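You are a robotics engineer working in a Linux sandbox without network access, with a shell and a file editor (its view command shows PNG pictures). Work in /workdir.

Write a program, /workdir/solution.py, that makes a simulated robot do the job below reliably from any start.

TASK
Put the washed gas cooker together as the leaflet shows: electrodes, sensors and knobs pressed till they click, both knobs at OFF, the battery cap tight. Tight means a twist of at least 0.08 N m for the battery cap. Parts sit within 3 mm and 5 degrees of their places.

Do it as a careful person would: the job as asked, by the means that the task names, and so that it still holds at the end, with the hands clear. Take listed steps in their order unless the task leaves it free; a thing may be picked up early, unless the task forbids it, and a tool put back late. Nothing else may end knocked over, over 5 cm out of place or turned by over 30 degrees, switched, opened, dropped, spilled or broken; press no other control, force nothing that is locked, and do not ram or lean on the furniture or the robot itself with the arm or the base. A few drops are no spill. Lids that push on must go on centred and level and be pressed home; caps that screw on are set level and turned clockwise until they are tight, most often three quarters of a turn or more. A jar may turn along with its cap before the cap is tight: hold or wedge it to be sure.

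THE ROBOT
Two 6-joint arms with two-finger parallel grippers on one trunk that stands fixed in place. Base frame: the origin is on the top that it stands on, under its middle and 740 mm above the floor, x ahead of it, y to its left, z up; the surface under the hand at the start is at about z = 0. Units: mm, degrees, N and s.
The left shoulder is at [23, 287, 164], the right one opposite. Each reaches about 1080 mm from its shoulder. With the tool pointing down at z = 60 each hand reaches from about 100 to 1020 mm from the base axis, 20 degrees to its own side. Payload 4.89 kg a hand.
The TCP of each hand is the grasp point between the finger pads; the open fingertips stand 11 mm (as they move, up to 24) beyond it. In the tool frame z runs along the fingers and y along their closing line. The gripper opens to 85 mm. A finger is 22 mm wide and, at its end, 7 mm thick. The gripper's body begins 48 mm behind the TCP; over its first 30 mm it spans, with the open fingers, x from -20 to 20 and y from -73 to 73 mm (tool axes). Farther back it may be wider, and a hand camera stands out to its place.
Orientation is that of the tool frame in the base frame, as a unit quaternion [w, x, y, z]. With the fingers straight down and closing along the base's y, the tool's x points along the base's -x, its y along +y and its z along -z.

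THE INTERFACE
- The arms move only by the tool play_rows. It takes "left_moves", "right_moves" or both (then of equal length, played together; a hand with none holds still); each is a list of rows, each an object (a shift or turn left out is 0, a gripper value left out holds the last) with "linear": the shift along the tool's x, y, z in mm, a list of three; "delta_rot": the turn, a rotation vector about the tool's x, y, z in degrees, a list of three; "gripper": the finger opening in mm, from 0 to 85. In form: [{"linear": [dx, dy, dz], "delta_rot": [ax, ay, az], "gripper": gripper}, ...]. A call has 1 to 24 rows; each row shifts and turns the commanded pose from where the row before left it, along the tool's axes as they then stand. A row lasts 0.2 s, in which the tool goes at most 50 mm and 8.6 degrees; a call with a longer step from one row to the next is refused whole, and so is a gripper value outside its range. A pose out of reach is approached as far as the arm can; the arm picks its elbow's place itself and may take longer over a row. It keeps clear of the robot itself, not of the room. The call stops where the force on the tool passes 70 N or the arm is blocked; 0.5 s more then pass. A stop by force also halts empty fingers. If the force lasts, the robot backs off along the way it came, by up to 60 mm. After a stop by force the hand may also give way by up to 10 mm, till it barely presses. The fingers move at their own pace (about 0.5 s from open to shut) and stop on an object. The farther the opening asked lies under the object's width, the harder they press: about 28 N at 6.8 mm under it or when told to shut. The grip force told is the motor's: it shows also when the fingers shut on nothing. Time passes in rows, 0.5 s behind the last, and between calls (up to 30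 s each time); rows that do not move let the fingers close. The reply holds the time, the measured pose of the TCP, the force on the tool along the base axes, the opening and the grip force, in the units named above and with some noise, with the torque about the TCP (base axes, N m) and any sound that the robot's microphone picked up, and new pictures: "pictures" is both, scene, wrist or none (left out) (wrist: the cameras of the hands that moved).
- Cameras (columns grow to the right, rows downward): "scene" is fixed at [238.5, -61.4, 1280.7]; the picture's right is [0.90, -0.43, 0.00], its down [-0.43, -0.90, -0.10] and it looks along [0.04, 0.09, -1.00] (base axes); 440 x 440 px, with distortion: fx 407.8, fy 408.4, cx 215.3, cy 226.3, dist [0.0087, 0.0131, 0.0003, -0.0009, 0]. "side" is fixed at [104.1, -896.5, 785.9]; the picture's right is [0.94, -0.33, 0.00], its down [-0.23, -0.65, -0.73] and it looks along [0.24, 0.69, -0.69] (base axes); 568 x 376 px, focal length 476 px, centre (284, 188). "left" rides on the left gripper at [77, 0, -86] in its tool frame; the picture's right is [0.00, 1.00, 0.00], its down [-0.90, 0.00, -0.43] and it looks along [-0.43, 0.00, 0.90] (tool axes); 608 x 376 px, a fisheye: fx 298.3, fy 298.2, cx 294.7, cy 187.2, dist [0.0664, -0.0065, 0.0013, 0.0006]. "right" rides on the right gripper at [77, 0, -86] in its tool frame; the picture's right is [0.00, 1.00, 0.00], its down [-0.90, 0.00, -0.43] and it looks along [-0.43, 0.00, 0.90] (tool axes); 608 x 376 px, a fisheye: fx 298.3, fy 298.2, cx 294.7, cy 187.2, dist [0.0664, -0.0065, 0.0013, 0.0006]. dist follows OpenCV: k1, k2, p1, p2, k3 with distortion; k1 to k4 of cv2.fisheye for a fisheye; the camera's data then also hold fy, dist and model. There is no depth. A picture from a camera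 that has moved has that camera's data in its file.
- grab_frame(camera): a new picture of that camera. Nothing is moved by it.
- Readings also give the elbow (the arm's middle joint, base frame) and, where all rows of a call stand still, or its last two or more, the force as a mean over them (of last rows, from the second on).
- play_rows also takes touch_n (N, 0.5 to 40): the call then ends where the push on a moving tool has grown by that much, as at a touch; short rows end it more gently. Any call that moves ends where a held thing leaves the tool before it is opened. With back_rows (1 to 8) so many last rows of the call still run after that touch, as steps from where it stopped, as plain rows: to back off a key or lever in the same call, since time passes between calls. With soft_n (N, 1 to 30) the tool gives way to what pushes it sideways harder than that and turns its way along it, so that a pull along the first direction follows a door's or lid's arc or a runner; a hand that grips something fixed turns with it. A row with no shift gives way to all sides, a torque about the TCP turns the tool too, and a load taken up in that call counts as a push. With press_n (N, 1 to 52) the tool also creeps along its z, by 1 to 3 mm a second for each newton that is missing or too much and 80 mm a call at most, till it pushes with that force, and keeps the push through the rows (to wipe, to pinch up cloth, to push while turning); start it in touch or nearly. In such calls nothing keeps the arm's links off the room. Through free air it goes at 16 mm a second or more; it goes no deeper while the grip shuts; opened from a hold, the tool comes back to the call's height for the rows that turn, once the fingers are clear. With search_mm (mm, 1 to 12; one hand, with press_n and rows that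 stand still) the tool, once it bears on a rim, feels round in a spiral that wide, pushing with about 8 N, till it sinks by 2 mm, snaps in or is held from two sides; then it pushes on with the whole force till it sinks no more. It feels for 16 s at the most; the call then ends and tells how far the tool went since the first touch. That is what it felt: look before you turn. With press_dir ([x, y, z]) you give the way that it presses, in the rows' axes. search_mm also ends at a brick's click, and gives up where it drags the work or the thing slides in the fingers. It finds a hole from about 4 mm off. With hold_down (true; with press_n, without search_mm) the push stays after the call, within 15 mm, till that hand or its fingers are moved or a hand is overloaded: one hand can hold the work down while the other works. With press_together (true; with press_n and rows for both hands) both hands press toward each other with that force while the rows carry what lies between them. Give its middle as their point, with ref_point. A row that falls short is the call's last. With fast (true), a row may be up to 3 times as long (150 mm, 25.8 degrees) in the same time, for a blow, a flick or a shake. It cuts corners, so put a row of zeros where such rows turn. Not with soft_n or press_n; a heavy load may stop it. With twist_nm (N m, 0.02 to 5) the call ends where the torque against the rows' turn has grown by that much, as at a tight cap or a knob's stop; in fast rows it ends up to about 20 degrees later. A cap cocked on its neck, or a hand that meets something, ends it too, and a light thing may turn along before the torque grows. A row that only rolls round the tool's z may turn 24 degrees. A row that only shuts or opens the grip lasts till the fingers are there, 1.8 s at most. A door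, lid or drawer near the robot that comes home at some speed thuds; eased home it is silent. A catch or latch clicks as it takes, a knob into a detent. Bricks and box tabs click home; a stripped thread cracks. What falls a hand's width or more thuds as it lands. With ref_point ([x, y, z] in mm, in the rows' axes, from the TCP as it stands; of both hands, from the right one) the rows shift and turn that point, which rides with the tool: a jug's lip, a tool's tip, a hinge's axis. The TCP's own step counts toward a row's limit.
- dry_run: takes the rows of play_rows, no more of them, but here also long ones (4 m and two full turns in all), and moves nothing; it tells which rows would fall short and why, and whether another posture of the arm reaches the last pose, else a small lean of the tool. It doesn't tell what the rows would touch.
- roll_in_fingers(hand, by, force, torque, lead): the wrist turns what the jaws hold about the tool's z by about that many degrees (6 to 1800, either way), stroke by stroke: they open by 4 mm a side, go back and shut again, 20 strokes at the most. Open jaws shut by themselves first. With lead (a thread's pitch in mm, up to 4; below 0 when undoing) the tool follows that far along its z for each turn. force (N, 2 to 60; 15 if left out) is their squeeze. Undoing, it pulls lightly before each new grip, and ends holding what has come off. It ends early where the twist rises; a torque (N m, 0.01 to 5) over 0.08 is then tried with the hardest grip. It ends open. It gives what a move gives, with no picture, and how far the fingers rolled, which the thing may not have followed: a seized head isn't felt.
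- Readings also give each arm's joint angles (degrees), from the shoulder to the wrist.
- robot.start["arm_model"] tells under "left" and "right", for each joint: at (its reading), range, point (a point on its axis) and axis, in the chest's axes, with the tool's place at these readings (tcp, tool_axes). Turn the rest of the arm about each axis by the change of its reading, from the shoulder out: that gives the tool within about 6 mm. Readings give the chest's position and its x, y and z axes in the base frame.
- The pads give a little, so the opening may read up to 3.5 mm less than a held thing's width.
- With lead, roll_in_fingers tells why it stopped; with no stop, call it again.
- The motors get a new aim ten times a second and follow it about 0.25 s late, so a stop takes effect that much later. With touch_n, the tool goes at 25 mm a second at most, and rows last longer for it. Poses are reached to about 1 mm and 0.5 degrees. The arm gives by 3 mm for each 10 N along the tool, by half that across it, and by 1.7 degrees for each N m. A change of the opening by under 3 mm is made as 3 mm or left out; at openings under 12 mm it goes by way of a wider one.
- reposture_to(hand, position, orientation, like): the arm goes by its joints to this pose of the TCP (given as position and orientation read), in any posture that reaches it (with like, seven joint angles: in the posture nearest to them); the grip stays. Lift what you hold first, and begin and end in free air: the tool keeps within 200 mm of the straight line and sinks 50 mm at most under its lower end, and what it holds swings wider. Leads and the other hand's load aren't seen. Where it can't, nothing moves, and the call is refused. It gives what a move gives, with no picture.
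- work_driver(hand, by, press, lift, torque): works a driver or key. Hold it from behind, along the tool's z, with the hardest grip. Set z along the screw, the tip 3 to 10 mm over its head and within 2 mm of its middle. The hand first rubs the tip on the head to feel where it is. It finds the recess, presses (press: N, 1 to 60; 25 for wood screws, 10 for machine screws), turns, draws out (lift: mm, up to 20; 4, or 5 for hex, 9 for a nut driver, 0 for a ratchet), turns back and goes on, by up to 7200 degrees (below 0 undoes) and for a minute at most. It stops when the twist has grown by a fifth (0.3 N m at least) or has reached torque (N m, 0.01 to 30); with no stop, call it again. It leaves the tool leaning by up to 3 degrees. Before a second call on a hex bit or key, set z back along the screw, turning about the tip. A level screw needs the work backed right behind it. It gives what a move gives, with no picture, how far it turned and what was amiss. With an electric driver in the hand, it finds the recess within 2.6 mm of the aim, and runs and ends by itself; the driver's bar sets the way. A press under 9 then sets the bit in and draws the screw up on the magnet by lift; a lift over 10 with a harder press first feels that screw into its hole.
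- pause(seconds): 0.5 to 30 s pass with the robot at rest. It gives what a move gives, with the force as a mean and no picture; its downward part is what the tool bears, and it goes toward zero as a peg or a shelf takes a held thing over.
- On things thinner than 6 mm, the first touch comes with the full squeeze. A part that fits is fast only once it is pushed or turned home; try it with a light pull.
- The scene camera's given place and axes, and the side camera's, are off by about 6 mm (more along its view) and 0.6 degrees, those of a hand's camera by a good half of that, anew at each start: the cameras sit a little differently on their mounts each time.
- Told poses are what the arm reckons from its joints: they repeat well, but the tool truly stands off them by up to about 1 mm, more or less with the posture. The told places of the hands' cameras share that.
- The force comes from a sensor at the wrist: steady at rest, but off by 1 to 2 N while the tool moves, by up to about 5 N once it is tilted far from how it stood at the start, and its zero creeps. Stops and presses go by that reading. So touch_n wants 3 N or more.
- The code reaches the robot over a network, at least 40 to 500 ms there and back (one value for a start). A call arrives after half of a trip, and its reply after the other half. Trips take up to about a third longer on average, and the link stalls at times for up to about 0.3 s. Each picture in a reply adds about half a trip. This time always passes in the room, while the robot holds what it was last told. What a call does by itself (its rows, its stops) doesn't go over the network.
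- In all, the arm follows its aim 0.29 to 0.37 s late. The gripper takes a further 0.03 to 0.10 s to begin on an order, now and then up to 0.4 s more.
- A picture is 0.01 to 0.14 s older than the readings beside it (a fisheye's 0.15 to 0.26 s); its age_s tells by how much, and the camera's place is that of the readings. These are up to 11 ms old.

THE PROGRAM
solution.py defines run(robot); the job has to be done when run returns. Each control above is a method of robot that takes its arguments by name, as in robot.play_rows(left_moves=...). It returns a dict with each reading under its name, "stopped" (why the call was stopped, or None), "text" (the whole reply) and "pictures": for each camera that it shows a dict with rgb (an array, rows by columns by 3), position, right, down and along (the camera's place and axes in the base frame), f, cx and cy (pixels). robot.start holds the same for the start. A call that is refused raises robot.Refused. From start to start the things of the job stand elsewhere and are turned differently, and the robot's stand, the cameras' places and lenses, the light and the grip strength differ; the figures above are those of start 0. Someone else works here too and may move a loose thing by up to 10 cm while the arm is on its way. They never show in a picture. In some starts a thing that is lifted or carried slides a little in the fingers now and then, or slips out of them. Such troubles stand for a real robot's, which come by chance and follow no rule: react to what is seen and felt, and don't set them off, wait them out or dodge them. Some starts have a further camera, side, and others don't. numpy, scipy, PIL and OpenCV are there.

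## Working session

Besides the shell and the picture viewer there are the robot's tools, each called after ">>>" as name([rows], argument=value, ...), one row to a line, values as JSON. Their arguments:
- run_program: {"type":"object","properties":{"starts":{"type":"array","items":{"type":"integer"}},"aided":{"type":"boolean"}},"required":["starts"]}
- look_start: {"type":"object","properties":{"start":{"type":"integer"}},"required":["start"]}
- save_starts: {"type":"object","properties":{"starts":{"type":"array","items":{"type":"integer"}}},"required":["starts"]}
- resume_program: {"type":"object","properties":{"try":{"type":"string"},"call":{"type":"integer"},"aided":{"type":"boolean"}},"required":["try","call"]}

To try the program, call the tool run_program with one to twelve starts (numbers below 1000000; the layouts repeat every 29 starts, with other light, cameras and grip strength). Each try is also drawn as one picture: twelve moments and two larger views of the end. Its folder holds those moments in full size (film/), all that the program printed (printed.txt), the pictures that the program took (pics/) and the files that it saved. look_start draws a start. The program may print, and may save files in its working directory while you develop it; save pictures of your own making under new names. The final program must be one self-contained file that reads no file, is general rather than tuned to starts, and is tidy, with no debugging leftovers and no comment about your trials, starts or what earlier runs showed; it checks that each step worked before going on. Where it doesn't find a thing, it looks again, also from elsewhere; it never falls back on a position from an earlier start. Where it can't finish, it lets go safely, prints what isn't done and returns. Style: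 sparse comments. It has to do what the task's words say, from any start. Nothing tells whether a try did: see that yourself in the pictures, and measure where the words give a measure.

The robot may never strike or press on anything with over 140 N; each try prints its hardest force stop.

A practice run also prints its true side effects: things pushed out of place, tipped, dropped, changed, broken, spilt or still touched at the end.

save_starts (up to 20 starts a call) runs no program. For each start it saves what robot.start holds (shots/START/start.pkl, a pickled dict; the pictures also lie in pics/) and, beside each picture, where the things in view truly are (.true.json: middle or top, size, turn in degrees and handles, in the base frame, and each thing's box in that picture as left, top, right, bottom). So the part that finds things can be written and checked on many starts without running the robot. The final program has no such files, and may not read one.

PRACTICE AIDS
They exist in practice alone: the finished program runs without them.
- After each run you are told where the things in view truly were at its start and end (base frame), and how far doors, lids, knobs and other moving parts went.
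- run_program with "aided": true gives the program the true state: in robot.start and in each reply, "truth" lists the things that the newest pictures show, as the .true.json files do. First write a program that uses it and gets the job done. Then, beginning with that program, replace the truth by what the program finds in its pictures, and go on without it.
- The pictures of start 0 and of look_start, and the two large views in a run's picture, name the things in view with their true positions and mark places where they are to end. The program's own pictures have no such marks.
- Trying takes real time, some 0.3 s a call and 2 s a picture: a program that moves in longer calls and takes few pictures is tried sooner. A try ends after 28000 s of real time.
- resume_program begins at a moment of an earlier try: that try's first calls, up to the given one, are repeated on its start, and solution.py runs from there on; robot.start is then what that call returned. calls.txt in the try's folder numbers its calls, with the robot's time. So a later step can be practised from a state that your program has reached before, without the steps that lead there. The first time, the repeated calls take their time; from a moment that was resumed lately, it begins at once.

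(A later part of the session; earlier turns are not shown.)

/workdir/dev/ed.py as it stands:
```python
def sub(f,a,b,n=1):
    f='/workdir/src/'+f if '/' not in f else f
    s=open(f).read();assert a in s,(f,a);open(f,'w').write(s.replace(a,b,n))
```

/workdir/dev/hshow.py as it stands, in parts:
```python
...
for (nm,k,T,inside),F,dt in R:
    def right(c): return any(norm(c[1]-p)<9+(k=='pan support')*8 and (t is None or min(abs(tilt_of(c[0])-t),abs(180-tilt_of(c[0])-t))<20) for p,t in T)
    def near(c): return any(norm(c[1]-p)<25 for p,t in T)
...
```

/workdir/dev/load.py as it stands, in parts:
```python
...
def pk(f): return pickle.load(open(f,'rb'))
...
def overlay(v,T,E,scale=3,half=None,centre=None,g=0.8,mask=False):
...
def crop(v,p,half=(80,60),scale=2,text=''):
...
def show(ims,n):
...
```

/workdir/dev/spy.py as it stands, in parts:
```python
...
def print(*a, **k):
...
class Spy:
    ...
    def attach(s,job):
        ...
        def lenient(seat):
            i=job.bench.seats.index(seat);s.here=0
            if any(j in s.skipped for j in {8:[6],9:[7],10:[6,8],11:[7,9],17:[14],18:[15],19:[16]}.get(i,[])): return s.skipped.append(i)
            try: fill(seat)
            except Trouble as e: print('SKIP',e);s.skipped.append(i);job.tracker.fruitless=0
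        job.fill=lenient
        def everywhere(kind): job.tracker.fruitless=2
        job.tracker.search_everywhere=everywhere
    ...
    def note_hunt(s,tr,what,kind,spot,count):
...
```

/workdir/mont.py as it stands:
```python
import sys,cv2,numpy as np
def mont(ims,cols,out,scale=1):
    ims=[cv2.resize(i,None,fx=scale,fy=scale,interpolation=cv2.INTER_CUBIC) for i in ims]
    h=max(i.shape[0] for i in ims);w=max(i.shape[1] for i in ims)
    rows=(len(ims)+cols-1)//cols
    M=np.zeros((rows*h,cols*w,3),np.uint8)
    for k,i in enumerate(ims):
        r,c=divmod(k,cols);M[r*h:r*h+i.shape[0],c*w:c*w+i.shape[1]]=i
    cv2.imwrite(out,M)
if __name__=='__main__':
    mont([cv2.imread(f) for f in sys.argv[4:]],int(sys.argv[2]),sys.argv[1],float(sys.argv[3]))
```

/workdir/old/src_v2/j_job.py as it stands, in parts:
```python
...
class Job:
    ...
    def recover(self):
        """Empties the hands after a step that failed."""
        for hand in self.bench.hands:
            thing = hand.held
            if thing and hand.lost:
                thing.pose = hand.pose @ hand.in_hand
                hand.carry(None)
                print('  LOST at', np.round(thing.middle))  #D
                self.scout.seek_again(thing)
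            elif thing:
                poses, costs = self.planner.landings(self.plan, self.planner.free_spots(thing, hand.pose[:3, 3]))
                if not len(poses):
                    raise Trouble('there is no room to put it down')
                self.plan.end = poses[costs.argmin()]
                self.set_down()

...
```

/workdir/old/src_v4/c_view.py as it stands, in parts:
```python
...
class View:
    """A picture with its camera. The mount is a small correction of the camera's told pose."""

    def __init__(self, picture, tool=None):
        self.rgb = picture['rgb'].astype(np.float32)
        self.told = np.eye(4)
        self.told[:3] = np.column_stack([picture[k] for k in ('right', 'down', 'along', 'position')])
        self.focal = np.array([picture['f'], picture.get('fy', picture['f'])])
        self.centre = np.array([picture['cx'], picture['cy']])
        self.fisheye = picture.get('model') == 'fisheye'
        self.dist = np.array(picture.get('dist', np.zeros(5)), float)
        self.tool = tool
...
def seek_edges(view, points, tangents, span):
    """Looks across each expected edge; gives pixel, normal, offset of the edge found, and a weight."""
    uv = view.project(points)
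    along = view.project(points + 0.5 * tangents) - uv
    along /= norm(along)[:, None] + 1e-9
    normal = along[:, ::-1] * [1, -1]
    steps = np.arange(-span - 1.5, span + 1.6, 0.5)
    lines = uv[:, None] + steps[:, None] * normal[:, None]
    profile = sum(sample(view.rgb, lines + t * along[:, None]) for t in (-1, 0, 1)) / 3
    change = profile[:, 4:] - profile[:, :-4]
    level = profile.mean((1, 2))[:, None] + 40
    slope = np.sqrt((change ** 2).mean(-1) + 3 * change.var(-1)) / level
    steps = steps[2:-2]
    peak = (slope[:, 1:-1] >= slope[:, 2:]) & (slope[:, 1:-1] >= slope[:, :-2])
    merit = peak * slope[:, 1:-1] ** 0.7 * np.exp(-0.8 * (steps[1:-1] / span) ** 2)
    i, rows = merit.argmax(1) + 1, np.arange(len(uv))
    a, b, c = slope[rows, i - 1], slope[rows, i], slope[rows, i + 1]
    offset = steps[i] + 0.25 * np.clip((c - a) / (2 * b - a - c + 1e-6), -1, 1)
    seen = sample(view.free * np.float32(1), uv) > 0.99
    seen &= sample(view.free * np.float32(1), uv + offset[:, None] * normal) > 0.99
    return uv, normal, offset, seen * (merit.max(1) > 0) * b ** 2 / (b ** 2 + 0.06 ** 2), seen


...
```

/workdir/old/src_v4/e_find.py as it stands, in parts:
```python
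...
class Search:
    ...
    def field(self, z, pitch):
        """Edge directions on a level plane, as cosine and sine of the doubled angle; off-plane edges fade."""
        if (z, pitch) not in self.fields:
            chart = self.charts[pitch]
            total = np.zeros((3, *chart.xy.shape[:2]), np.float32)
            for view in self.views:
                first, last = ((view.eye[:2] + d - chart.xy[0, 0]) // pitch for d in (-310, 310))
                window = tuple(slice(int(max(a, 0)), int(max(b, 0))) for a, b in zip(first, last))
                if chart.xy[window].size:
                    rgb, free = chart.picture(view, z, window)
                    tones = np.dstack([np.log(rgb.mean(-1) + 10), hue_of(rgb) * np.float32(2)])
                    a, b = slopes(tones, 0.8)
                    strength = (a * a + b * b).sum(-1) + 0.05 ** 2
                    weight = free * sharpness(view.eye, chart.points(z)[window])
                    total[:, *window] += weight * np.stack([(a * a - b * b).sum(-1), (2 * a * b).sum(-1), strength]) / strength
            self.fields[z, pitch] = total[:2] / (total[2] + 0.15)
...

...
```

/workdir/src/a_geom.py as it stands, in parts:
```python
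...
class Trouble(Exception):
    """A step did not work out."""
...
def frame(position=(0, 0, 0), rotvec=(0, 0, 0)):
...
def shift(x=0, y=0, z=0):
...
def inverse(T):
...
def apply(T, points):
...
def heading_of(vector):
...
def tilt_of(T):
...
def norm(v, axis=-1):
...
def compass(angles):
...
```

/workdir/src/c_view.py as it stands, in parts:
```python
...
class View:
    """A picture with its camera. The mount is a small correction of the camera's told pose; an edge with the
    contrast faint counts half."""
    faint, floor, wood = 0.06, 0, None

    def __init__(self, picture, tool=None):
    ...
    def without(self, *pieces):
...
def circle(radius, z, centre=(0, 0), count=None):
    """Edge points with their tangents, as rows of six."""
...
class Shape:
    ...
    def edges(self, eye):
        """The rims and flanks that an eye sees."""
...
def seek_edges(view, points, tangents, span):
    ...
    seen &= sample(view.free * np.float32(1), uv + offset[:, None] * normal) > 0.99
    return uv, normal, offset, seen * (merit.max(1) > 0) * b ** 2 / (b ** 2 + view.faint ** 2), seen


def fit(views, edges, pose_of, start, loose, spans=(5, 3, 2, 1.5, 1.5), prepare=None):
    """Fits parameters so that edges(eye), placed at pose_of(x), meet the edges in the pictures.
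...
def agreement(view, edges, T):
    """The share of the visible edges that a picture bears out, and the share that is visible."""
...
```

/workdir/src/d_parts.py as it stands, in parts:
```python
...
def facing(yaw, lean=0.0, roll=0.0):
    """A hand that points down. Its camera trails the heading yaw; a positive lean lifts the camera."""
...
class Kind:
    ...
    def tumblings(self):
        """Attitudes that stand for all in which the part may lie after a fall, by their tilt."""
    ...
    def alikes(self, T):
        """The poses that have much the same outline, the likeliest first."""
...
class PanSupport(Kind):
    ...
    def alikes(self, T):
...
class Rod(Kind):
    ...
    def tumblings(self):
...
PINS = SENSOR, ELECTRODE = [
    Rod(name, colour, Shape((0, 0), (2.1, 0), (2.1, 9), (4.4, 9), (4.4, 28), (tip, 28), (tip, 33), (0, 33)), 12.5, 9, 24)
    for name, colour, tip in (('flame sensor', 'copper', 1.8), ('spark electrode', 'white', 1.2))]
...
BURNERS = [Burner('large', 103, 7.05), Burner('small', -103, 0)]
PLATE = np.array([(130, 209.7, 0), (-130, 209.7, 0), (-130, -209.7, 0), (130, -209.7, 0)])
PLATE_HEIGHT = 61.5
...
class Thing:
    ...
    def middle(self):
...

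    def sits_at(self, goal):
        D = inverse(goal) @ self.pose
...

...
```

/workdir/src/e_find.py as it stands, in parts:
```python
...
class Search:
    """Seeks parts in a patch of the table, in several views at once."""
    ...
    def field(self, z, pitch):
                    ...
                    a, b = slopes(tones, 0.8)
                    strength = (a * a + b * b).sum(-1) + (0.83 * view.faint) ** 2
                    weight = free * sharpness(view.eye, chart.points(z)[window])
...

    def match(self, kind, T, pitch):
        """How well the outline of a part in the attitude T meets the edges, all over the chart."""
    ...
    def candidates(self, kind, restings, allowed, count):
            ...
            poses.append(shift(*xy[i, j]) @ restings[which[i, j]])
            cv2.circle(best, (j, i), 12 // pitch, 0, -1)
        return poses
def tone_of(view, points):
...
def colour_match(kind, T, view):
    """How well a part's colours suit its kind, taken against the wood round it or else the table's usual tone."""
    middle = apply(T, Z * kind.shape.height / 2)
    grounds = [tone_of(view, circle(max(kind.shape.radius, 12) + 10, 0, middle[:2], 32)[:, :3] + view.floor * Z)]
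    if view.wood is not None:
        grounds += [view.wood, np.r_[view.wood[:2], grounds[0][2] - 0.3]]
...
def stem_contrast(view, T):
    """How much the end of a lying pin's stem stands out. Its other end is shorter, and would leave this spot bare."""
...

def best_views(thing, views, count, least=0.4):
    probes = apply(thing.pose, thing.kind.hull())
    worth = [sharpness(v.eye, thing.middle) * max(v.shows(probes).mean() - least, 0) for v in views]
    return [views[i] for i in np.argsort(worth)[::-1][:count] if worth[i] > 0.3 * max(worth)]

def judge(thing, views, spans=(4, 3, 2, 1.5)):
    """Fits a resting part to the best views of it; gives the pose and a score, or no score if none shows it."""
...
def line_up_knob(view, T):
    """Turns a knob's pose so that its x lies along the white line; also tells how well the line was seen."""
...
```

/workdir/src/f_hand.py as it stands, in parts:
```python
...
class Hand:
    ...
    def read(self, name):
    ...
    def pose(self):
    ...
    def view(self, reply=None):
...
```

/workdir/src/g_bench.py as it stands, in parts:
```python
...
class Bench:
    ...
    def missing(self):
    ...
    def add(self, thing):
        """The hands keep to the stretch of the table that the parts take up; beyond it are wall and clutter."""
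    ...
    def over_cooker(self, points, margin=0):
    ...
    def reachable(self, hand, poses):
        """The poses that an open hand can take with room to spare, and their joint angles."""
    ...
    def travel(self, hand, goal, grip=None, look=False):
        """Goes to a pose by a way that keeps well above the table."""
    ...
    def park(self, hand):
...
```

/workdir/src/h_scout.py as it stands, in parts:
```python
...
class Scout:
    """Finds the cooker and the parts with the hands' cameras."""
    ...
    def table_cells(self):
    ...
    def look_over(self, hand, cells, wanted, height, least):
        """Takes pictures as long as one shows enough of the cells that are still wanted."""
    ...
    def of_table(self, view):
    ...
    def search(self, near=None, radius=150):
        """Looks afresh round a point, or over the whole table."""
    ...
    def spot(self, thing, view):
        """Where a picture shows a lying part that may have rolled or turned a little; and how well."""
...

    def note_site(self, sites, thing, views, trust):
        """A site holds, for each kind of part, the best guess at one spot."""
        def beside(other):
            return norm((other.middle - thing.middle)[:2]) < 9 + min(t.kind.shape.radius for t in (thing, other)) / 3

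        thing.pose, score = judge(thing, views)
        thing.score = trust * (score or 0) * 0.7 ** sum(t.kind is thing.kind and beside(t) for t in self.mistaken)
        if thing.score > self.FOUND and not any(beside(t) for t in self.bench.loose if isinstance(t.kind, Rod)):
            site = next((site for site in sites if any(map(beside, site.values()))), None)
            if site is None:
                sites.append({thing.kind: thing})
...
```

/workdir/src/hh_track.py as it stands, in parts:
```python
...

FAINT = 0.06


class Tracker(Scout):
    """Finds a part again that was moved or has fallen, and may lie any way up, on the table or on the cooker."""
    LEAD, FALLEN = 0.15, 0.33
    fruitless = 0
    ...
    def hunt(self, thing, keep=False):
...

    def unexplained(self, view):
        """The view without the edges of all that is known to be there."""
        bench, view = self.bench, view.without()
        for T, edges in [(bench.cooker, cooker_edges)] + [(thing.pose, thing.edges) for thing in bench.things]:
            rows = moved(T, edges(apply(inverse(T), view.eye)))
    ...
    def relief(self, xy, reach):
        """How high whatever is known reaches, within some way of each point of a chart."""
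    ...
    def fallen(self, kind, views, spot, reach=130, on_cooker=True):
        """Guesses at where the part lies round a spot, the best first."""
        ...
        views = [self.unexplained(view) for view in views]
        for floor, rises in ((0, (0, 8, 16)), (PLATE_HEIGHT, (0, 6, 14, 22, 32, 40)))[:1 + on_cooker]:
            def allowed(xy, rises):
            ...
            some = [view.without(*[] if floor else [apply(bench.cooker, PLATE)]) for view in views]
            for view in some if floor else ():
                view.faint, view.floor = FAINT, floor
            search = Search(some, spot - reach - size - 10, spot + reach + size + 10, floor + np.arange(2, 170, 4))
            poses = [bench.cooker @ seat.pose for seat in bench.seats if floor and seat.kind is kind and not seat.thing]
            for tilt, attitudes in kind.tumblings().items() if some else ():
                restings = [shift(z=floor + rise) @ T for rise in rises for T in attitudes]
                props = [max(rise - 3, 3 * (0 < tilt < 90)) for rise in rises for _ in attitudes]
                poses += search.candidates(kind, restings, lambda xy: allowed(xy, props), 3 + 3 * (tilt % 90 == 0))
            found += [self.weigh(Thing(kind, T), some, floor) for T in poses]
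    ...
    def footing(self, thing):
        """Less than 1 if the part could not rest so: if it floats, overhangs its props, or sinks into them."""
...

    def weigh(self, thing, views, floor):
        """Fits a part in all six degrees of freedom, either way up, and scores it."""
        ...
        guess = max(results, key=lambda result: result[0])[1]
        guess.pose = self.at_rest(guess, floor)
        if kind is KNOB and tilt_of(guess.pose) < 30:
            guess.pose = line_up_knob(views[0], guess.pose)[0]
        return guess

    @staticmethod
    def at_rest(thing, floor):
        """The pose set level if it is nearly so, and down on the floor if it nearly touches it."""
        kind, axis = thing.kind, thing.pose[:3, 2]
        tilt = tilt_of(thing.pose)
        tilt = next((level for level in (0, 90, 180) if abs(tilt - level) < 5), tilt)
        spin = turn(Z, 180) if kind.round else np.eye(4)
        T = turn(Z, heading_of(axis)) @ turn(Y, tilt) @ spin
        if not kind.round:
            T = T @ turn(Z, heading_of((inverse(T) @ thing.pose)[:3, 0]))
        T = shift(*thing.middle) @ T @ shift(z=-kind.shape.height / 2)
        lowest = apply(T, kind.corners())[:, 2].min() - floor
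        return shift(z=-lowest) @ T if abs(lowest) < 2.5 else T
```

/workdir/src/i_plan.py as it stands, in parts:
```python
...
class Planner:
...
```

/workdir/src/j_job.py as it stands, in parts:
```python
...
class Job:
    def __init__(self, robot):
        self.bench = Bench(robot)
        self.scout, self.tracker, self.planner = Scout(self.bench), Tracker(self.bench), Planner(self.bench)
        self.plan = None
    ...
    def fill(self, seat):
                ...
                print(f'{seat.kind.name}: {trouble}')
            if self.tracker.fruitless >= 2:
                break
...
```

```bash
cat /tmp/bash_jobs.1000/b938bea04167/stdout | cut -c1-260; cd /workdir; python3 dev/hshow.py r3 .36 | cut -c1-240
```

```text
FP   start3_75 flame sensor [314. -94.  70.] t113 0.37 [ 0.38  0.7   0.88 -2.25  0.09  0.    0.28] 0.68
FP   start3_146 spark electrode [245. 170.  34.] t47 0.39 [ 0.41  0.72  0.87 -1.94  2.6   0.    0.13] 0.66
FP   start3_276 large flame ring [564.  20.  85.] t90 0.39 [ 0.47  0.9   0.71 -1.94  4.99  0.    0.  ] 0.46
FP   start3_297 large flame ring [326. 217.  37.] t103 0.37 [ 0.53  0.77  0.68 -4.29  5.8   0.    0.  ] 0.74
FP   start7_52 flame sensor [320. 132.  78.] t5 0.39 [ 0.57  0.41  0.41 -1.14 -0.55  0.    0.  ] 0.62
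FP   start7_271 small flame ring [ 505. -630.   23.] t81 0.37 [ 0.42  0.86  0.65 -1.29 -2.88  0.    0.  ] 0.77
MISS start7_359 pan support (array([635., 348.,  30.]), 0) [484. 132.  85.] t14 0.15 [ 0.3   0.64  0.92  1.79 65.37  0.    0.  ] | top [485. 131.  69.] t0 0.60 [  0.64   0.65   0.84  -0.7  -39.64   0.     0.  ]
FP   start7_359 pan support [485. 131.  69.] t0 0.60 [  0.64   0.65   0.84  -0.7  -39.64   0.     0.  ] 0.15
MISS start7_382 pan support (array([627., 344.,  30.]), 0) - | top [626. 344.   3.] t0 0.81 [  0.81   1.     0.98   0.31 -50.91   0.     0.  ]
FP   start7_382 pan support [626. 344.   3.] t0 0.81 [  0.81   1.     0.98   0.31 -50.91   0.     0.  ] 0
MISS start7_395 pan support (array([ 478., -106.,   99.]), 0) [ 487. -101.   89.] t13 0.12 [ 0.27  0.77  0.88  2.83 69.49  0.    0.  ] | top [ 478. -106.   73.] t0 0.73 [  0.8    0.78   0.75   1.31 -50.91   1.     0.  ]
FP   start7_395 pan support [ 478. -106.   73.] t0 0.73 [  0.8    0.78   0.75   1.31 -50.91   1.     0.  ] 0.12
FP   start8_100 spark electrode [197. 345.  14.] t68 0.43 [ 0.43  0.71  0.98 -1.97 -0.    0.    0.2 ] 0
FP   start8_105 spark electrode [201. 345.  17.] t12 0.47 [ 0.57  0.38  0.84 -1.31 -2.18  0.    0.  ] 0
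FP   start8_354 small flame ring [ 412. -535.   22.] t90 0.48 [ 0.57  1.    0.6   0.71 -5.7   0.    0.  ] 0.73
MISS start8_433 pan support (array([499., 200.,  96.]), 6) [505. 195.  84.] t12 0.17 [ 0.34  0.69  0.98 -1.34 62.61  0.    0.  ] | top [496. 198.  70.] t6 0.59 [  0.6    0.65   0.93  -0.7  -20.83   0.     0.  ]
FP   start8_433 pan support [496. 198.  70.] t6 0.59 [  0.6    0.65   0.93  -0.7  -20.83   0.     0.  ] 0.17
FP   start9_251 small flame ring [399. 715.  18.] t96 0.41 [ 0.52  1.    0.79 -4.7  -3.93  0.    0.  ] 0
FP   start9_274 small flame ring [540. 283.  37.] t98 0.52 [ 0.62  0.59  0.67 -1.52  4.79  0.    0.  ] 0.7
MISS start9_318 large burner cap (array([477., 602.,  96.]), 0) [476. 603.  94.] t0 0.00 None | top [512. 572. 104.] t8 0.13 [ 0.14  0.55  0.82 -1.62  3.48  0.    0.  ]
MISS start9_323 large burner cap (array([477., 602.,  96.]), 0) [476. 603.  94.] t0 0.00 None | top [517. 437.  94.] t90 0.20 [ 0.25  0.5   0.52 -1.54  1.57  0.    0.  ]
MISS start9_349 small burner cap (array([478., 397.,  96.]), 0) [478. 396.  95.] t0 0.25 [  0.88   0.19   0.    -6.36 -21.83   1.     0.  ] | top 
MISS start9_377 pan support (array([477., 398.,  92.]), 0) [473. 390.  79.] t14 0.13 [ 0.27  0.78  0.93 -3.03 67.25  0.    0.  ] | top [477. 398.  65.] t0 0.76 [  0.76   0.8    0.99  -6.53 -50.91   1.     0.  ]
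FP   start9_377 pan support [477. 398.  65.] t0 0.76 [  0.76   0.8    0.99  -6.53 -50.91   1.     0.  ] 0.13
FP   start10_158 spark electrode [ 486. -210.   85.] t136 0.42 [ 0.48  0.51  0.66 -2.63 -1.62  0.    0.03] 0.63
FP   start10_173 spark electrode [ 721. -377.   13.] t22 0.40 [ 0.46  0.8   0.62 -3.08  2.65  0.    0.  ] 0
FP   start10_216 spark electrode [338. -80.  78.] t9 0.36 [0.37 0.74 0.94 0.16 0.46 0.   0.  ] 0
FP   start10_221 spark electrode [332.  19.  78.] t7 0.40 [ 0.4   0.73  0.97 -0.73 -0.01  0.    0.  ] 0
FP   start11_48 flame sensor [ 84. 146.   4.] t90 0.71 [ 0.72  0.83  0.95 -0.46 -3.8   0.    0.36] 0.8
MISS start11_53 flame sensor (array([ 82., 107.,   4.]), None) [ 81. 108.   4.] t90 0.69 [ 0.71  1.    0.93 -1.43 -3.8   0.    0.64] | top [ 83. 147.   4.] t90 0.74 [ 0.74  0.91  0.97 -1.12 -3.81  0.    0.48]
FP   start11_53 flame sensor [ 83. 147.   4.] t90 0.74 [ 0.74  0.91  0.97 -1.12 -3.81  0.    0.48] 0.69
FP   start11_154 spark electrode [561. 408.  17.] t14 0.36 [ 0.43  0.76  0.61 -2.96 -1.61  0.    0.  ] 0.74
FP   start11_225 spark electrode [786. 475.   3.] t99 0.39 [ 0.42  0.51  0.77 -2.93 -4.1   0.    0.25] 0
MISS start12_253 spark electrode (array([504., 130.,  87.]), 0) [505. 131.  85.] t9 0.25 [ 0.53  0.5   0.   -3.8  -3.05  1.    0.  ] | top [488. 112.  81.] t80 0.47 [ 0.48  0.57  0.98 -2.31  1.98  0.    1.64]
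MISS start13_364 pan support (array([565., 365.,  62.]), 38) - | top [578. 286. 137.] t90 0.19 [ 0.28  0.5   0.27  2.45 -0.21  0.    0.  ]
MISS start13_369 pan support (array([565., 365.,  62.]), 38) - | top [579. 384. 137.] t90 0.13 [ 0.19  0.68  0.58  3.55 -1.92  0.    0.  ]
MISS start13_380 pan support (array([565., 365.,  62.]), 38) - | top [567. 305. 145.] t90 0.13 [0.19 0.6  0.42 1.04 6.45 0.   0.  ]
FP   start14_193 spark electrode [569. 223.  21.] t11 0.38 [ 0.45  0.56  0.57 -3.15  0.85  0.    0.  ] 0
FP   start14_205 spark electrode [769. 254.  20.] t15 0.38 [0.51 1.   0.9  4.01 2.35 0.   0.  ] 0
FP   start15_165 flame sensor [321.  15.  73.] t55 0.39 [ 0.49  0.61  0.49 -2.44  3.61  0.    0.16] 0
MISS start15_170 flame sensor (array([ 220., -112.,    4.]), None) [ 220. -110.   -3.] t123 0.15 [  0.46   0.59   0.57 -13.43  -4.4    0.     0.4 ] | top [318.  12.  66.] t112 0.29 [ 0.35  0.69  0.78 -4.26 -3.29  0.    0.6 ]
FP   start15_216 spark electrode [ 487. -193.   82.] t75 0.37 [ 0.43  0.5   0.97 -2.48  6.06  0.    1.36] 0.62
MISS start16_367 small burner head (array([269.,  69.,  22.]), 90) - | top [301.  17.  22.] t90 0.35 [ 0.35  0.79  0.97  1.42 -4.96  0.    0.  ]
FP   start16_471 small burner head [ 678. -276.   19.] t90 0.36 [ 0.4   0.71  0.71 -2.69 -3.44  0.    0.  ] 0
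true [0.   0.13 0.48 0.6  0.68] 160 false [0.26 0.32 0.37 0.42 0.81] 221 cpu 8.0
FP   start3_146 spark electrode [245. 170.  34.] t47 0.39 [ 0.41  0.72  0.87 -1.94  2.6   0.    0.13] 0.66
FP   start3_479 knob bezel [331. -97.  88.] t90 0.36 [ 0.4   0.73  0.79 -2.06 -2.9   0.    0.  ] 0.74
FP   start5_93 spark electrode [489. 156.  78.] t139 0.45 [ 0.46  0.55  0.97 -3.26 -4.4   0.    0.11] 0.78
FP   start8_100 spark electrode [197. 345.  14.] t68 0.43 [ 0.43  0.71  0.98 -1.97 -0.    0.    0.2 ] 0
FP   start8_105 spark electrode [201. 345.  17.] t12 0.47 [ 0.57  0.38  0.84 -1.31 -2.18  0.    0.  ] 0
FP   start9_402 knob bezel [529. 397. 121.] t121 0.38 [ 0.43  0.46  0.8  -3.34 -3.16  0.    0.  ] 0.65
FP   start10_158 spark electrode [ 486. -210.   85.] t135 0.48 [ 0.52  0.53  0.8  -2.32  1.69  0.    0.02] 0.71
FP   start10_163 spark electrode [ 490. -198.   87.] t61 0.44 [ 0.46  0.63  0.94 -1.23  4.43  0.    1.21] 0.71
FP   start10_173 spark electrode [ 721. -377.   13.] t22 0.40 [ 0.46  0.8   0.62 -3.08  2.65  0.    0.  ] 0
FP   start10_216 spark electrode [338. -80.  78.] t8 0.43 [0.44 0.74 0.94 0.18 0.42 0.   0.  ] 0
FP   start10_221 spark electrode [340. -95.  66.] t70 0.37 [ 0.41  1.    0.75 -2.78 -3.06  0.    0.16] 0
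FP   start11_154 spark electrode [561. 408.  17.] t14 0.36 [ 0.43  0.76  0.61 -2.96 -1.61  0.    0.  ] 0.78
FP   start11_206 spark electrode [336. 186.  67.] t63 0.37 [ 0.39  0.95  0.98 -3.71  0.46  0.    0.1 ] 0.59
FP   start11_211 spark electrode [336. 204.  68.] t62 0.37 [ 0.38  1.    0.98 -3.52  0.39  0.    0.17] 0.62
FP   start11_225 spark electrode [786. 475.   3.] t99 0.39 [ 0.42  0.51  0.77 -2.93 -4.1   0.    0.25] 0
FP   start12_220 spark electrode [448.  86.  72.] t90 0.51 [ 0.51  0.84  0.98 -0.2  -3.05  0.    0.06] 0.8
MISS start12_253 spark electrode (array([504., 130.,  87.]), 0) [505. 131.  85.] t8 0.30 [ 0.64  0.49  0.   -3.85 -3.11  1.    0.  ] | top [495. 128.  83.] t76 0.47 [0.49 0.65 0.91 2.27 2.72 0.   0.1 ]
FP   start12_253 spark electrode [471. 100.  85.] t105 0.46 [ 0.46  0.68  0.99  1.43 -2.37  0.    0.32] 0.3
FP   start12_258 spark electrode [565.  83.  78.] t0 0.38 [ 0.39  0.74  0.94  0.28 -0.63  0.    0.  ] 0.68
FP   start13_102 spark electrode [323. 108.  63.] t79 0.38 [ 0.41  0.64  0.98 -4.11 -4.4   0.    0.26] 0.63
FP   start14_130 spark electrode [496. 114.  95.] t9 0.40 [0.42 0.55 0.87 0.12 0.63 0.   0.  ] 0.66
FP   start14_135 spark electrode [504. 123.  85.] t66 0.45 [ 0.49  0.68  1.   -2.42  5.07  0.    1.1 ] 0.74
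FP   start14_163 spark electrode [583. 127.  62.] t76 0.38 [ 0.39  0.73  0.98 -3.52 -2.95  0.    0.12] 0
FP   start14_193 spark electrode [569. 223.  21.] t11 0.38 [ 0.45  0.56  0.57 -3.15  0.85  0.    0.  ] 0
FP   start14_205 spark electrode [769. 254.  20.] t15 0.38 [0.51 1.   0.9  4.01 2.35 0.   0.  ] 0
FP   start15_216 spark electrode [ 487. -193.   78.] t90 0.48 [ 0.53  0.42  0.97 -2.92 -4.4   0.    1.37] 0.71
FP   start15_247 spark electrode [562.   2.  81.] t5 0.36 [ 0.37  0.48  0.96  0.52 -0.55  0.    0.  ] 0
FP   start15_259 spark electrode [ 561. -191.   78.] t17 0.39 [ 0.39  0.69  0.99 -0.46  2.81  0.    0.  ] 0
FP   start16_141 spark electrode [459. 210.  71.] t101 0.39 [0.41 0.66 0.98 2.81 1.15 0.   0.11] 0.68
FP   start16_166 spark electrode [332. 125.  78.] t12 0.38 [0.38 0.75 0.97 0.11 1.35 0.   0.  ] 0.6
FP   start16_216 spark electrode [575. -89.  79.] t33 0.40 [0.53 0.62 0.9  2.64 7.34 0.   0.24] 0.78
MISS start16_367 small burner head (array([269.,  69.,  22.]), 90) - | top [301.  17.  22.] t90 0.35 [ 0.35  0.79  0.97  1.42 -4.96  0.    0.  ]
FP   start16_471 small burner head [ 678. -276.   19.] t90 0.36 [ 0.4   0.71  0.71 -2.69 -3.44  0.    0.  ] 0
true [0.   0.57 0.59 0.63 0.71] 53 false [0.32 0.38 0.43 0.46 0.51] 85 cpu 5.8
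```

```bash
cd /workdir && cat > /tmp/x.py <<'E'
import sys; sys.path.insert(0,'/workdir/dev')
from load import *
R=pk('/tmp/r2.pk')
def base(c):
    met,seen,col=c[3][:3];return c[2]/max(met*(0.15+.85*col)**.4,1e-3)   # seen and footing
def colf(x): return (0.15+.85*x)**.4
def variants(c):
    if c[3] is None or c[2]<.12: return None
    e=c[4];w=np.minimum(e[:,1],.6)*(e[:,1]>.15)*np.interp(e[:,3],(250,400),(1,.1))
    if (w>0).sum()<2: return None
    m=e[:,0];b=base(c);cm=colf(e[:,2].max());cmean=colf(np.average(e[:,2],weights=w));cmix=colf((e[:,2].max()+np.average(e[:,2],weights=w))/2)
    mean=np.average(m,weights=w);geo=np.exp(np.average(np.log(m+.03),weights=w))-.03
    w2=w.copy();w2[np.argmax(m*(w>0))]*=0.0;loo=np.average(m,weights=w2)
    n=(w.sum()/2)
    shr=(mean*w.sum()+.15*.5)/(w.sum()+.5)
    return dict(now=c[2],mean=mean*b*cm,geo=geo*b*cm,loo=loo*b*cm,shr=shr*b*cm,meanc=mean*b*cmean,looc=loo*b*cmean,loomix=loo*b*cmix,geomix=geo*b*cmix,shrmix=shr*b*cmix)
G={};B={}
for (nm,k,T,inside),F,dt in R:
    if k=='pan support' or nm in('018_start11_48','018_start11_53'): continue
    def right(c): return any(norm(c[1]-p)<9 and (t is None or min(abs(tilt_of(c[0])-t),abs(180-tilt_of(c[0])-t))<20) for p,t in T)
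    def near(c): return any(norm(c[1]-p)<25 for p,t in T)
    V=[(c,variants(c)) for c in F];V=[(c,v) for c,v in V if v and c[1][0]<660]
    for key in V[0][1] if V else ():
        if inside: G.setdefault(key,[]).append((max([v[key] for c,v in V if right(c)],default=0),nm[4:]))
        B.setdefault(key,[]).append((max([v[key] for c,v in V if not near(c)],default=0),nm[4:]))
for key in G:
    g=np.sort([x[0] for x in G[key]]);b=np.sort([x[0] for x in B[key]])[::-1];s=np.median(g)
    print(f'{key:7}',s.round(2),(g[:12]/s).round(2),(b[[0,1,2,4,9,19,50]]/s).round(2))
for key in('loomix',): print([(round(a,2),n) for a,n in sorted(G[key])[:10]],[(round(a,2),n) for a,n in sorted(B[key])[::-1][:8]])
E
python3 /tmp/x.py | sed 's/np.float64//g'
```

```text
now     0.68 [0.   0.   0.   0.   0.23 0.37 0.37 0.68 0.71 0.71 0.76 0.79] [0.76 0.71 0.69 0.62 0.57 0.52 0.46]
mean    0.68 [0.   0.   0.   0.   0.21 0.36 0.37 0.68 0.7  0.71 0.74 0.76] [0.67 0.67 0.66 0.63 0.57 0.53 0.44]
geo     0.67 [0.   0.   0.   0.   0.18 0.36 0.37 0.66 0.68 0.69 0.74 0.75] [0.67 0.66 0.61 0.58 0.55 0.5  0.42]
loo     0.65 [0.   0.   0.   0.   0.19 0.35 0.36 0.58 0.64 0.69 0.75 0.76] [0.67 0.66 0.6  0.57 0.52 0.46 0.4 ]
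shr     0.58 [0.   0.   0.   0.   0.21 0.28 0.37 0.63 0.63 0.67 0.7  0.7 ] [0.67 0.63 0.61 0.59 0.57 0.52 0.44]
meanc   0.65 [0.   0.   0.   0.   0.18 0.38 0.39 0.68 0.72 0.72 0.72 0.72] [0.65 0.64 0.63 0.61 0.53 0.49 0.42]
looc    0.62 [0.   0.   0.   0.   0.17 0.37 0.37 0.59 0.66 0.69 0.7  0.71] [0.57 0.55 0.55 0.54 0.5  0.45 0.39]
loomix  0.64 [0.   0.   0.   0.   0.18 0.36 0.36 0.58 0.65 0.69 0.72 0.74] [0.62 0.58 0.57 0.54 0.51 0.46 0.39]
geomix  0.66 [0.   0.   0.   0.   0.17 0.37 0.37 0.67 0.68 0.7  0.72 0.73] [0.61 0.61 0.58 0.57 0.54 0.49 0.41]
shrmix  0.57 [0.   0.   0.   0.   0.2  0.29 0.38 0.63 0.63 0.65 0.7  0.71] [0.64 0.6  0.6  0.57 0.55 0.5  0.42]
[(0, 'start16_367'), (0, 'start9_318'), (0, 'start9_323'), (0, 'start9_334'), ((0.12), 'start15_170'), ((0.23), 'start12_253'), ((0.23), 'start9_349'), ((0.37), 'start15_297'), ((0.41), 'start12_87'), ((0.44), 'start3_276')] [((0.39), 'start8_105'), ((0.37), 'start10_221'), ((0.37), 'start8_100'), ((0.35), 'start9_93'), ((0.35), 'start9_246'), ((0.34), 'start15_165'), ((0.34), 'start12_220'), ((0.34), 'start3_146')]
```

```bash
cd /workdir && python3 - <<'E'
import sys; sys.path.insert(0,'dev')
from ed import sub
s=open('src/hh_track.py').read()
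s=s.replace('FAINT = 0.06\n\n\n','').replace('view.faint, view.floor = FAINT, floor','view.floor = floor')
a=s.index('    def weigh(');b=s.index('        guess.pose = self.at_rest')
s=s[:a]+'''    @staticmethod
    def evidence(thing, views):
        """How well the views bear a part out, all of them: one alone is easily deceived."""
        met, seen = np.transpose([agreement(view, thing.kind.edges, thing.pose) for view in views])
        weights = np.minimum(seen, 0.6) + 1e-3
        colour = np.average([colour_match(thing.kind, thing.pose, view.whole) for view in views], weights=weights)
        met = np.exp(np.average(np.log(met + 0.03), weights=weights)) - 0.03
        thing.why = [met, weights.sum(), colour]  #D
        return met * min(weights.sum() / 1.4, 1) ** 0.4 * (0.15 + 0.85 * colour) ** 0.4

    def weigh(self, thing, views, floor):
        """Fits a part in all six degrees of freedom, either way up, and scores it."""
        kind, views = thing.kind, best_views(thing, views, 8, 0.1, 0.12)
        centre, loose = shift(z=kind.shape.height / 2), (3, 3, 3, 12, 12, 0.001 if kind.round else 10)
        if len(views) < 2:
            return replace(thing, score=0)

        def fitted(T, spans):
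            def pose_of(x):
                return T @ centre @ frame(x[:3], x[3:]) @ inverse(centre)

            return pose_of(fit(views, kind.edges, pose_of, np.zeros(6), loose, spans)[0])

        results = []
        for start in kind.alikes(fitted(thing.pose, (7, 5, 4, 3))):
            guess = Thing(kind, fitted(start, (4, 3, 2, 1.5, 1.5)))
            guess.score = self.evidence(guess, views) * self.footing(guess)
            stem = np.mean([stem_contrast(view, guess.pose) for view in views]) if kind in PINS and guess.lying else 0
            guess.why = np.round([*guess.why, *guess.feet, stem], 2)  #D
            results.append((guess.score * (0.9 if guess.overturned else 1) + min(stem, guess.score), guess))
        guess = max(results, key=lambda result: result[0])[1]
'''+s[b:]
s=s.replace('line_up_knob(views[0], guess.pose)','line_up_knob(views[0].whole, guess.pose)')
s=s.replace('''        bench, view = self.bench, view.without()
''','''        bench, whole, view = self.bench, view, view.without()
        view.whole = whole
''')
s=s.replace('''            for view in some if floor else ():
                view.floor = floor
''','')
open('src/hh_track.py','w').write(s)
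sub('c_view.py','''    """A picture with its camera. The mount is a small correction of the camera's told pose; an edge with the
    contrast faint counts half."""
    faint, floor, wood = 0.06, 0, None
''','''    """A picture with its camera. The mount is a small correction of the camera's told pose."""
    wood = None
''')
sub('c_view.py','view.faint ** 2','0.06 ** 2')
sub('e_find.py','(0.83 * view.faint) ** 2','0.05 ** 2')
sub('e_find.py','''    grounds = [tone_of(view, circle(max(kind.shape.radius, 12) + 10, 0, middle[:2], 32)[:, :3] + view.floor * Z)]
''','''    floor = PLATE_HEIGHT * (middle[2] > PLATE_HEIGHT)
    grounds = [tone_of(view, circle(max(kind.shape.radius, 12) + 10, floor, middle[:2], 32)[:, :3])]
''')
sub('e_find.py','def best_views(thing, views, count, least=0.4):','def best_views(thing, views, count, least=0.4, share=0.3):')
sub('e_find.py','worth[i] > 0.3 * max(worth)','worth[i] > share * max(worth)')
E
cat > /tmp/x.py <<'E'
import sys; sys.path.insert(0,'/workdir/dev')
from load import *
ims=[]
h=hunt('018_start13_364');print(h['truth'],h['spot'])
ims+=[cv2.resize(crop(v,(565,365,62),(160,120),1),(300,225)) for v in h['views'][:4]]
h=hunt('018_start16_367');print(h['truth'],h['spot']);k=h['k'];tr=Tracker(h['bench'])
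V=h['views']
for v in V: v.wood=tone_of(tr.of_table(v),tr.table_cells())
U=[tr.unexplained(v).without(apply(h['bench'].cooker,PLATE)) for v in V]
S=Search(U,np.array([200,0]),np.array([340,140]),np.arange(2,170,4))
for tilt,A in k.tumblings().items():
    sc=np.array([S.match(k,T,2) for T in A]);i=np.unravel_index(sc.argmax(),sc.shape);near=sc[:,31:39,31:39]
    print(tilt,round(sc.max(),2),S.charts[2].xy[i[1:]],'near',near.max().round(2))
best=max((tr.weigh(Thing(k,shift(269,69,0)@T),U,0) for T in k.tumblings()[90]),key=lambda t:t.score);print(best.middle,tilt_of(best.pose),heading_of(best.pose[:3,2]),best.score,best.why)
ims+=[cv2.resize(overlay(v,best.pose,k.edges(apply(inverse(best.pose),v.eye))[::2],3,(52,39),mask=True),(300,225)) for v in U[:4]]
show(ims,4)
E
python3 /tmp/x.py
```

```text
[{'name': 'pan support', 'centre': [565.0, 365.0, 62.0], 'size': [153.0, 153.0, 59.0], 'yaw': -5.0, 'tilt': 38, 'foot_top_z': [-27.0, 151.0]}, {'name': 'pan support', 'centre': [522.0, -151.0, 30.0], 'size': [153.0, 153.0, 59.0], 'yaw': 6.0, 'tilt': 0, 'foot_top_z': [0.0, 59.0]}] [547.86471518 388.7312904  138.75206077]
[{'name': 'small burner head', 'centre': [269.0, 69.0, 22.0], 'size': [44.0, 44.0, 20.0], 'yaw': -88.0, 'tilt': 90, 'foot_top_z': [-4.0, 48.0]}] [310.77141377  67.14148913 134.58540923]
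0 0.17 [264  66] near 0.17
14 0.24 [266  66] near 0.24
28 0.23 [260  68] near 0.23
45 0.26 [262  70] near 0.26
66 0.29 [300  20] near 0.23
90 0.42 [296  20] near 0.31
[266.75353362  69.34991826  22.35627141] 99.34353222865391 -178.670383512341 0.5257927388609833 [ 0.59  2.32  0.77 -3.73 -9.83  0.    0.  ]
```

View /tmp/a.png

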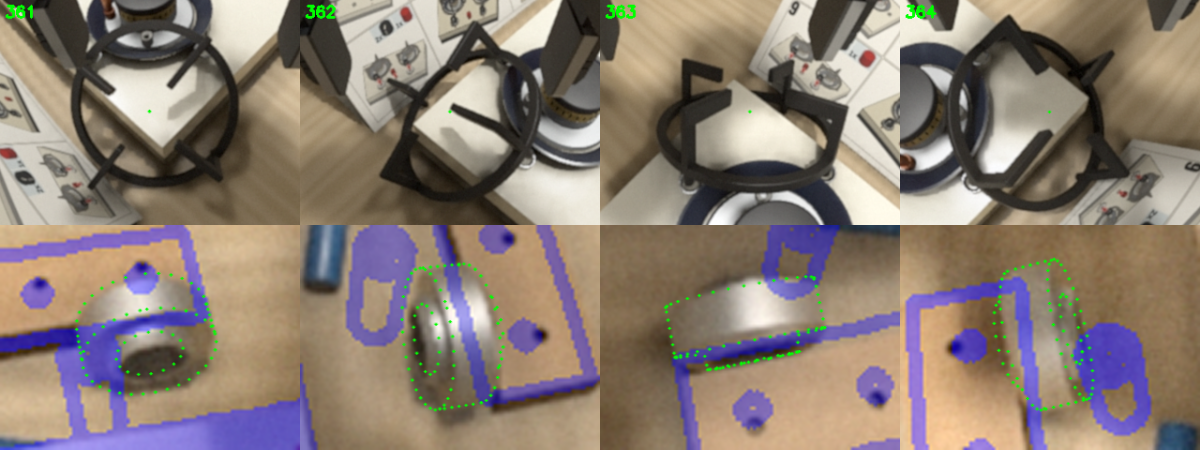

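```bash
cd /workdir && python3 - <<'E'
import sys; sys.path.insert(0,'dev')
from ed import sub
s=open('src/hh_track.py').read()
a=s.index('    LEAD, FALLEN');b=s.index('    def unexplained(')
s=s[:a]+'''    LEAD, FALLEN, PLAIN = 0.17, 0.35, 0.52
    fruitless = 0

    def seek_again(self, thing, mistaken=False):
        bench = self.bench
        self.mistaken += [copy.copy(thing)] * mistaken
        if bench.over_cooker(thing.middle) or thing.perched or thing.overturned:
            return self.hunt(thing)
        lacking = bench.missing().count(thing.kind)
        bench.things.remove(thing)
        self.search(thing.middle)
        if bench.missing().count(thing.kind) > lacking:
            self.examine(thing.kind, thing.middle)

    def hunt(self, thing, keep=False):
        self.bench.things.remove(thing)
        if not self.examine(thing.kind, thing.middle):
            self.bench.add(thing) if keep else self.comb(thing.kind, thing.middle, 330)

    def search_everywhere(self, kind):
        """Each search that fails makes the next one less choosy."""
        self.search()
        if not any(thing.kind is kind for thing in self.bench.loose):
            if not self.comb(kind, self.bench.cooker[:3, 3], 1500):
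                self.fruitless += 1
                self.mistaken.clear()

    def comb(self, kind, centre, radius):
        """Looks over the table round a point, then over the cooker; tells whether the part turned up."""
        bench, cells, views = self.bench, self.table_cells(), []
        cells = cells[norm((cells - centre)[:, :2]) < radius]
        wanted = np.ones(len(cells))
        for hand in sorted(bench.ready_hands, key=lambda hand: hand.parked):
            views += self.look_over(hand, cells, wanted, 200, 3)
        bench.robot.note_hunt(self, 'comb', kind, centre, len(views))  #D
        tiles = np.unique(((cells - centre)[:, :2] / 240).round(), axis=0) * 240 + centre[:2]
        leads = [lead for tile in tiles for lead in self.fallen(kind, views, tile, on_cooker=False)]
        halves = [apply(bench.cooker, burner.centre * Y) for burner in BURNERS]
        return self.follow_up(leads, views, 4) or any(
            self.examine(kind, half) for half in halves if norm((half - centre)[:2]) < radius)

    def examine(self, kind, spot):
        """Looks at a spot from all sides; tells whether the part lies about there."""
        views = self.look_round(spot)
        self.bench.robot.note_hunt(self, 'examine', kind, spot, len(views))  #D
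        leads = self.fallen(kind, views, spot[:2])
        if leads and leads[0].score > self.PLAIN and norm((leads[0].middle - spot)[:2]) < 80:
            self.bench.add(leads[0])
            return True
        return self.follow_up(leads, views, 2)

    def follow_up(self, leads, views, count):
        """Takes more pictures of the likeliest leads, and settles for the best if they bear it out."""
        spots, found = [], []
        for lead in sorted(leads, key=lambda lead: -lead.score):
            if len(spots) < count and lead.score > self.LEAD and all(norm(lead.middle - spot) > 30 for spot in spots):
                spots.append(lead.middle)
                views = views + self.look_round(lead.middle, 45)
                self.bench.robot.note_hunt(self, 'verify', lead.kind, lead.middle, len(views))  #D
                found += self.fallen(lead.kind, views, lead.middle[:2], 30)[:1]
                if found and found[-1].score > self.PLAIN:
                    break
        best = max(found, key=lambda thing: thing.score, default=None)
        if best and best.score > self.FALLEN - 0.05 * self.fruitless:
            self.bench.add(best)
            return True
        return False

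    def look_round(self, spot, turned=0):
        bench, views = self.bench, []
        height = 185 if bench.over_cooker(spot, 60) else 150
        hands = sorted(bench.ready_hands, key=lambda hand: hand.parked)
        for extra, hand in itertools.product((turned, turned + 45, turned + 22), hands):
            sides = heading_of(hand.arm.base - spot) + extra + np.array([-135, -45, 45, 135])
            for side in sides if len(views) < 3 else ():
                options = bench.reachable(hand, [
                    shift(*(spot + compass(side) * away + compass(side + twist) * 77)[:2], height + rise)
                    @ facing(side + twist) for rise in (0, 45, 90) for away in (100, 55, 10, 150, 200)
                    for twist in (180, 150, 210, 115, 245)[:3 + 2 * (away < 150)]])
                with suppress(Trouble):
                    bench.park(hand.other)
                    views += [bench.travel(hand, T, 85, look=True) for T, _ in options[:1]]
        return views

'''+s[b:]
a=s.index('        for floor, rises in');b=s.index('            search = Search(some')
s=s[:a]+'''        wide = size > 40  # such a part may hang over the cooker's edge
        floors = (0, (0, 8, 16) + (28, 40) * wide), (PLATE_HEIGHT, (0, 6, 14, 22, 32, 40))
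        for floor, rises in floors[:1 + on_cooker]:
            def allowed(xy, props):
                local = (xy - bench.cooker[:2, 3]) @ bench.cooker[:2, :2]
                behind = (local[..., 0] > PLATE[0, 0] + size * wide) & (np.abs(local[..., 1]) < 250)
                there = bench.over_cooker(xy) if floor else ~bench.over_cooker(xy, -size * wide) & ~behind
                propped = self.relief(xy, size + 3) >= floor + np.reshape(props, (-1, 1, 1))
                return (np.abs(xy - spot).max(-1) < reach) & there & propped

            some = views if floor or wide else [view.without(apply(bench.cooker, PLATE)) for view in views]
'''+s[b:]
s=s.replace("3 + 3 * (tilt % 90 == 0))","3 + 4 * (tilt % 90 == 0))")
s=s.replace("for seat in bench.seats if floor and seat.kind is kind and not seat.thing]","for seat in bench.seats if floor and seat.kind is kind and not seat.thing]\n            poses = [T for T in poses if norm(T[:2, 3] - spot) < reach]")
s=s.replace("self.evidence(guess, views) * self.footing(guess)","self.evidence(guess, views) * self.footing(guess) * self.credit(guess)")
open('src/hh_track.py','w').write(s)
sub('e_find.py','(j, i), 12 // pitch, 0, -1)','(j, i), int(np.clip(kind.shape.radius, 12, 20) / pitch), 0, -1)')
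sub('h_scout.py','''    def note_site(self, sites, thing, views, trust):
        """A site holds, for each kind of part, the best guess at one spot."""
        def beside(other):
            return norm((other.middle - thing.middle)[:2]) < 9 + min(t.kind.shape.radius for t in (thing, other)) / 3

        thing.pose, score = judge(thing, views)
        thing.score = trust * (score or 0) * 0.7 ** sum(t.kind is thing.kind and beside(t) for t in self.mistaken)
        if thing.score > self.FOUND and not any(beside(t) for t in self.bench.loose if isinstance(t.kind, Rod)):
            site = next((site for site in sites if any(map(beside, site.values()))), None)
''','''    def credit(self, thing):
        """A guess counts for less where the hand has gone for such a part in vain."""
        return 0.8 ** sum(other.kind is thing.kind and thing.beside(other) for other in self.mistaken)

    def note_site(self, sites, thing, views, trust):
        """A site holds, for each kind of part, the best guess at one spot."""
        thing.pose, score = judge(thing, views)
        thing.score = trust * (score or 0) * self.credit(thing)
        if thing.score > self.FOUND and not any(thing.beside(t) for t in self.bench.loose if isinstance(t.kind, Rod)):
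            site = next((site for site in sites if any(map(thing.beside, site.values()))), None)
''')
sub('d_parts.py','''    def sits_at(self, goal):''','''    def beside(self, other):
        return norm((other.middle - self.middle)[:2]) < 9 + min(self.kind.shape.radius, other.kind.shape.radius) / 3

    def sits_at(self, goal):''')
sub('j_job.py','''        self.scout, self.tracker, self.planner = Scout(self.bench), Tracker(self.bench), Planner(self.bench)''','''        self.scout, self.planner = Tracker(self.bench), Planner(self.bench)''')
s=open('src/j_job.py').read().replace('self.tracker','self.scout');open('src/j_job.py','w').write(s)
s=open('dev/spy.py').read().replace('job.tracker','job.scout').replace('fruitless=2','fruitless=3');open('dev/spy.py','w').write(s)
sub('j_job.py','self.scout.seek_again(things[0])','self.scout.seek_again(things[0], mistaken=True)')
sub('j_job.py','''            self.scout.seek_again(thing)
            raise Trouble('it is not in the hand')''','''            self.scout.seek_again(thing, mistaken=True)
            raise Trouble('it is not in the hand')''')
sub('j_job.py','''            self.scout.seek_again(thing)
            raise Trouble('the fingers met something')''','''            self.scout.seek_again(thing, mistaken=True)
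            raise Trouble('the fingers met something')''')
sub('j_job.py','fruitless >= 2','fruitless >= 3')
sub('/workdir/dev/hshow.py',"norm(c[1]-p)<9+(k=='pan support')*8","norm(c[1]+c[0][:3,2]*26*(k=='pan support')-p)<9+(k=='pan support')*8")
sub('/workdir/dev/hshow.py',"norm(c[1]-p)<25 for","norm(c[1]-p)<25+25*(k=='pan support') for")
E
timeout 560 python3 dev/heval.py r4 'pan|start16_3|start9_3|start12_2[57]|start8_10|start5_4[35]' ; python3 dev/hshow.py r4 .33 | cut -c1-230
```

```text
multiprocessing.pool.RemoteTraceback: 
"""
Traceback (most recent call last):
  File "/workdir/dev/heval.py", line 9, in one
    h=hunt(o[0]+'_e');t0=time.process_time();F=Tracker(h['bench']).fallen(h['k'],h['views'],h['spot'][:2])
                                               ~~~~~~~~~~~~~~~~~~~~~~~~~~^^^^^^^^^^^^^^^^^^^^^^^^^^^^^^^^^
  File "/workdir/src/hh_track.py", line 118, in fallen
    floors = (0, (0, 8, 16) + (28, 40) * wide), (PLATE_HEIGHT, (0, 6, 14, 22, 32, 40))
                              ~~~~~~~~~^~~~~~
TypeError: can't multiply sequence by non-int of type 'numpy.bool'
"""

The above exception was the direct cause of the following exception:

Traceback (most recent call last):
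  File "/workdir/dev/heval.py", line 12, in <module>
    with Pool(2) as p: R=p.map(one,S,1)
                         ~~~~~^^^^^^^^^
TypeError: can't multiply sequence by non-int of type 'numpy.bool'
Traceback (most recent call last):
  File "/workdir/dev/hshow.py", line 4, in <module>
    R=pk('/tmp/'+sys.argv[1]+'.pk');good=[];bad=[];lim=float(sys.argv[2]) if len(sys.argv)>2 else .3
  File "/workdir/dev/load.py", line 5, in pk
    def pk(f): return pickle.load(open(f,'rb'))
                                  ~~~~^^^^^^^^
FileNotFoundError: [Errno 2] No such file or directory: '/tmp/r4.pk'
```

```bash
cd /workdir && sed -i 's/(0, (0, 8, 16) + (28, 40) \* wide)/(0, (0, 8, 16, 28, 40) if wide else (0, 8, 16))/' src/hh_track.py
timeout 560 python3 dev/heval.py r4 'pan|start16_3|start9_3|start12_2[57]|start8_10|start5_4[35]' 2>&1 | tail -5 ; python3 dev/hshow.py r4 .33 | cut -c1-230
```

```text
FP   start8_100 spark electrode [200. 347.  21.] t113 0.45 [ 0.46  2.07  0.92 -0.84  0.15  0.    0.19] 0
FP   start8_105 spark electrode [200. 345.  17.] t12 0.52 [ 0.56  1.28  0.87 -1.33 -2.18  0.    0.  ] 0
MISS start9_323 large burner cap (array([477., 602.,  96.]), 0) - | top [517. 437.  94.] t90 0.20 [ 0.24  1.75  0.52 -1.54  1.57  0.    0.  ]
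FP   start12_253 spark electrode [486.  93.  85.] t67 0.36 [ 0.41  2.16  0.9  -2.06  5.21  0.    1.3 ] 0.48
MISS start13_364 pan support (array([565., 365.,  62.]), 38) [557. 359.  48.] t44 0.15 [ 0.33  2.4   0.72  1.75 25.24  0.    0.  ] | top [578. 286. 137.] t90 0.17 [0.28 1.8  0.2  2.59 0.06 0.   0.  ]
MISS start13_369 pan support (array([565., 365.,  62.]), 38) [552. 356.  38.] t30 0.23 [  0.31   2.4    0.73  -4.72 -35.42   0.     0.  ] | top 
MISS start13_380 pan support (array([565., 365.,  62.]), 38) [556. 358.  47.] t32 0.16 [  0.28   2.09   0.65   4.66 -37.84   0.     0.  ] | top 
MISS start16_367 small burner head (array([269.,  69.,  22.]), 90) - | top [308.  12.  18.] t90 0.24 [ 0.37  1.92  0.29 -3.97 -5.49  0.    0.  ]
true [0.   0.   0.1  0.28 0.53] 18 false [0.2  0.23 0.3  0.42 0.52] 27 cpu 20.5
```

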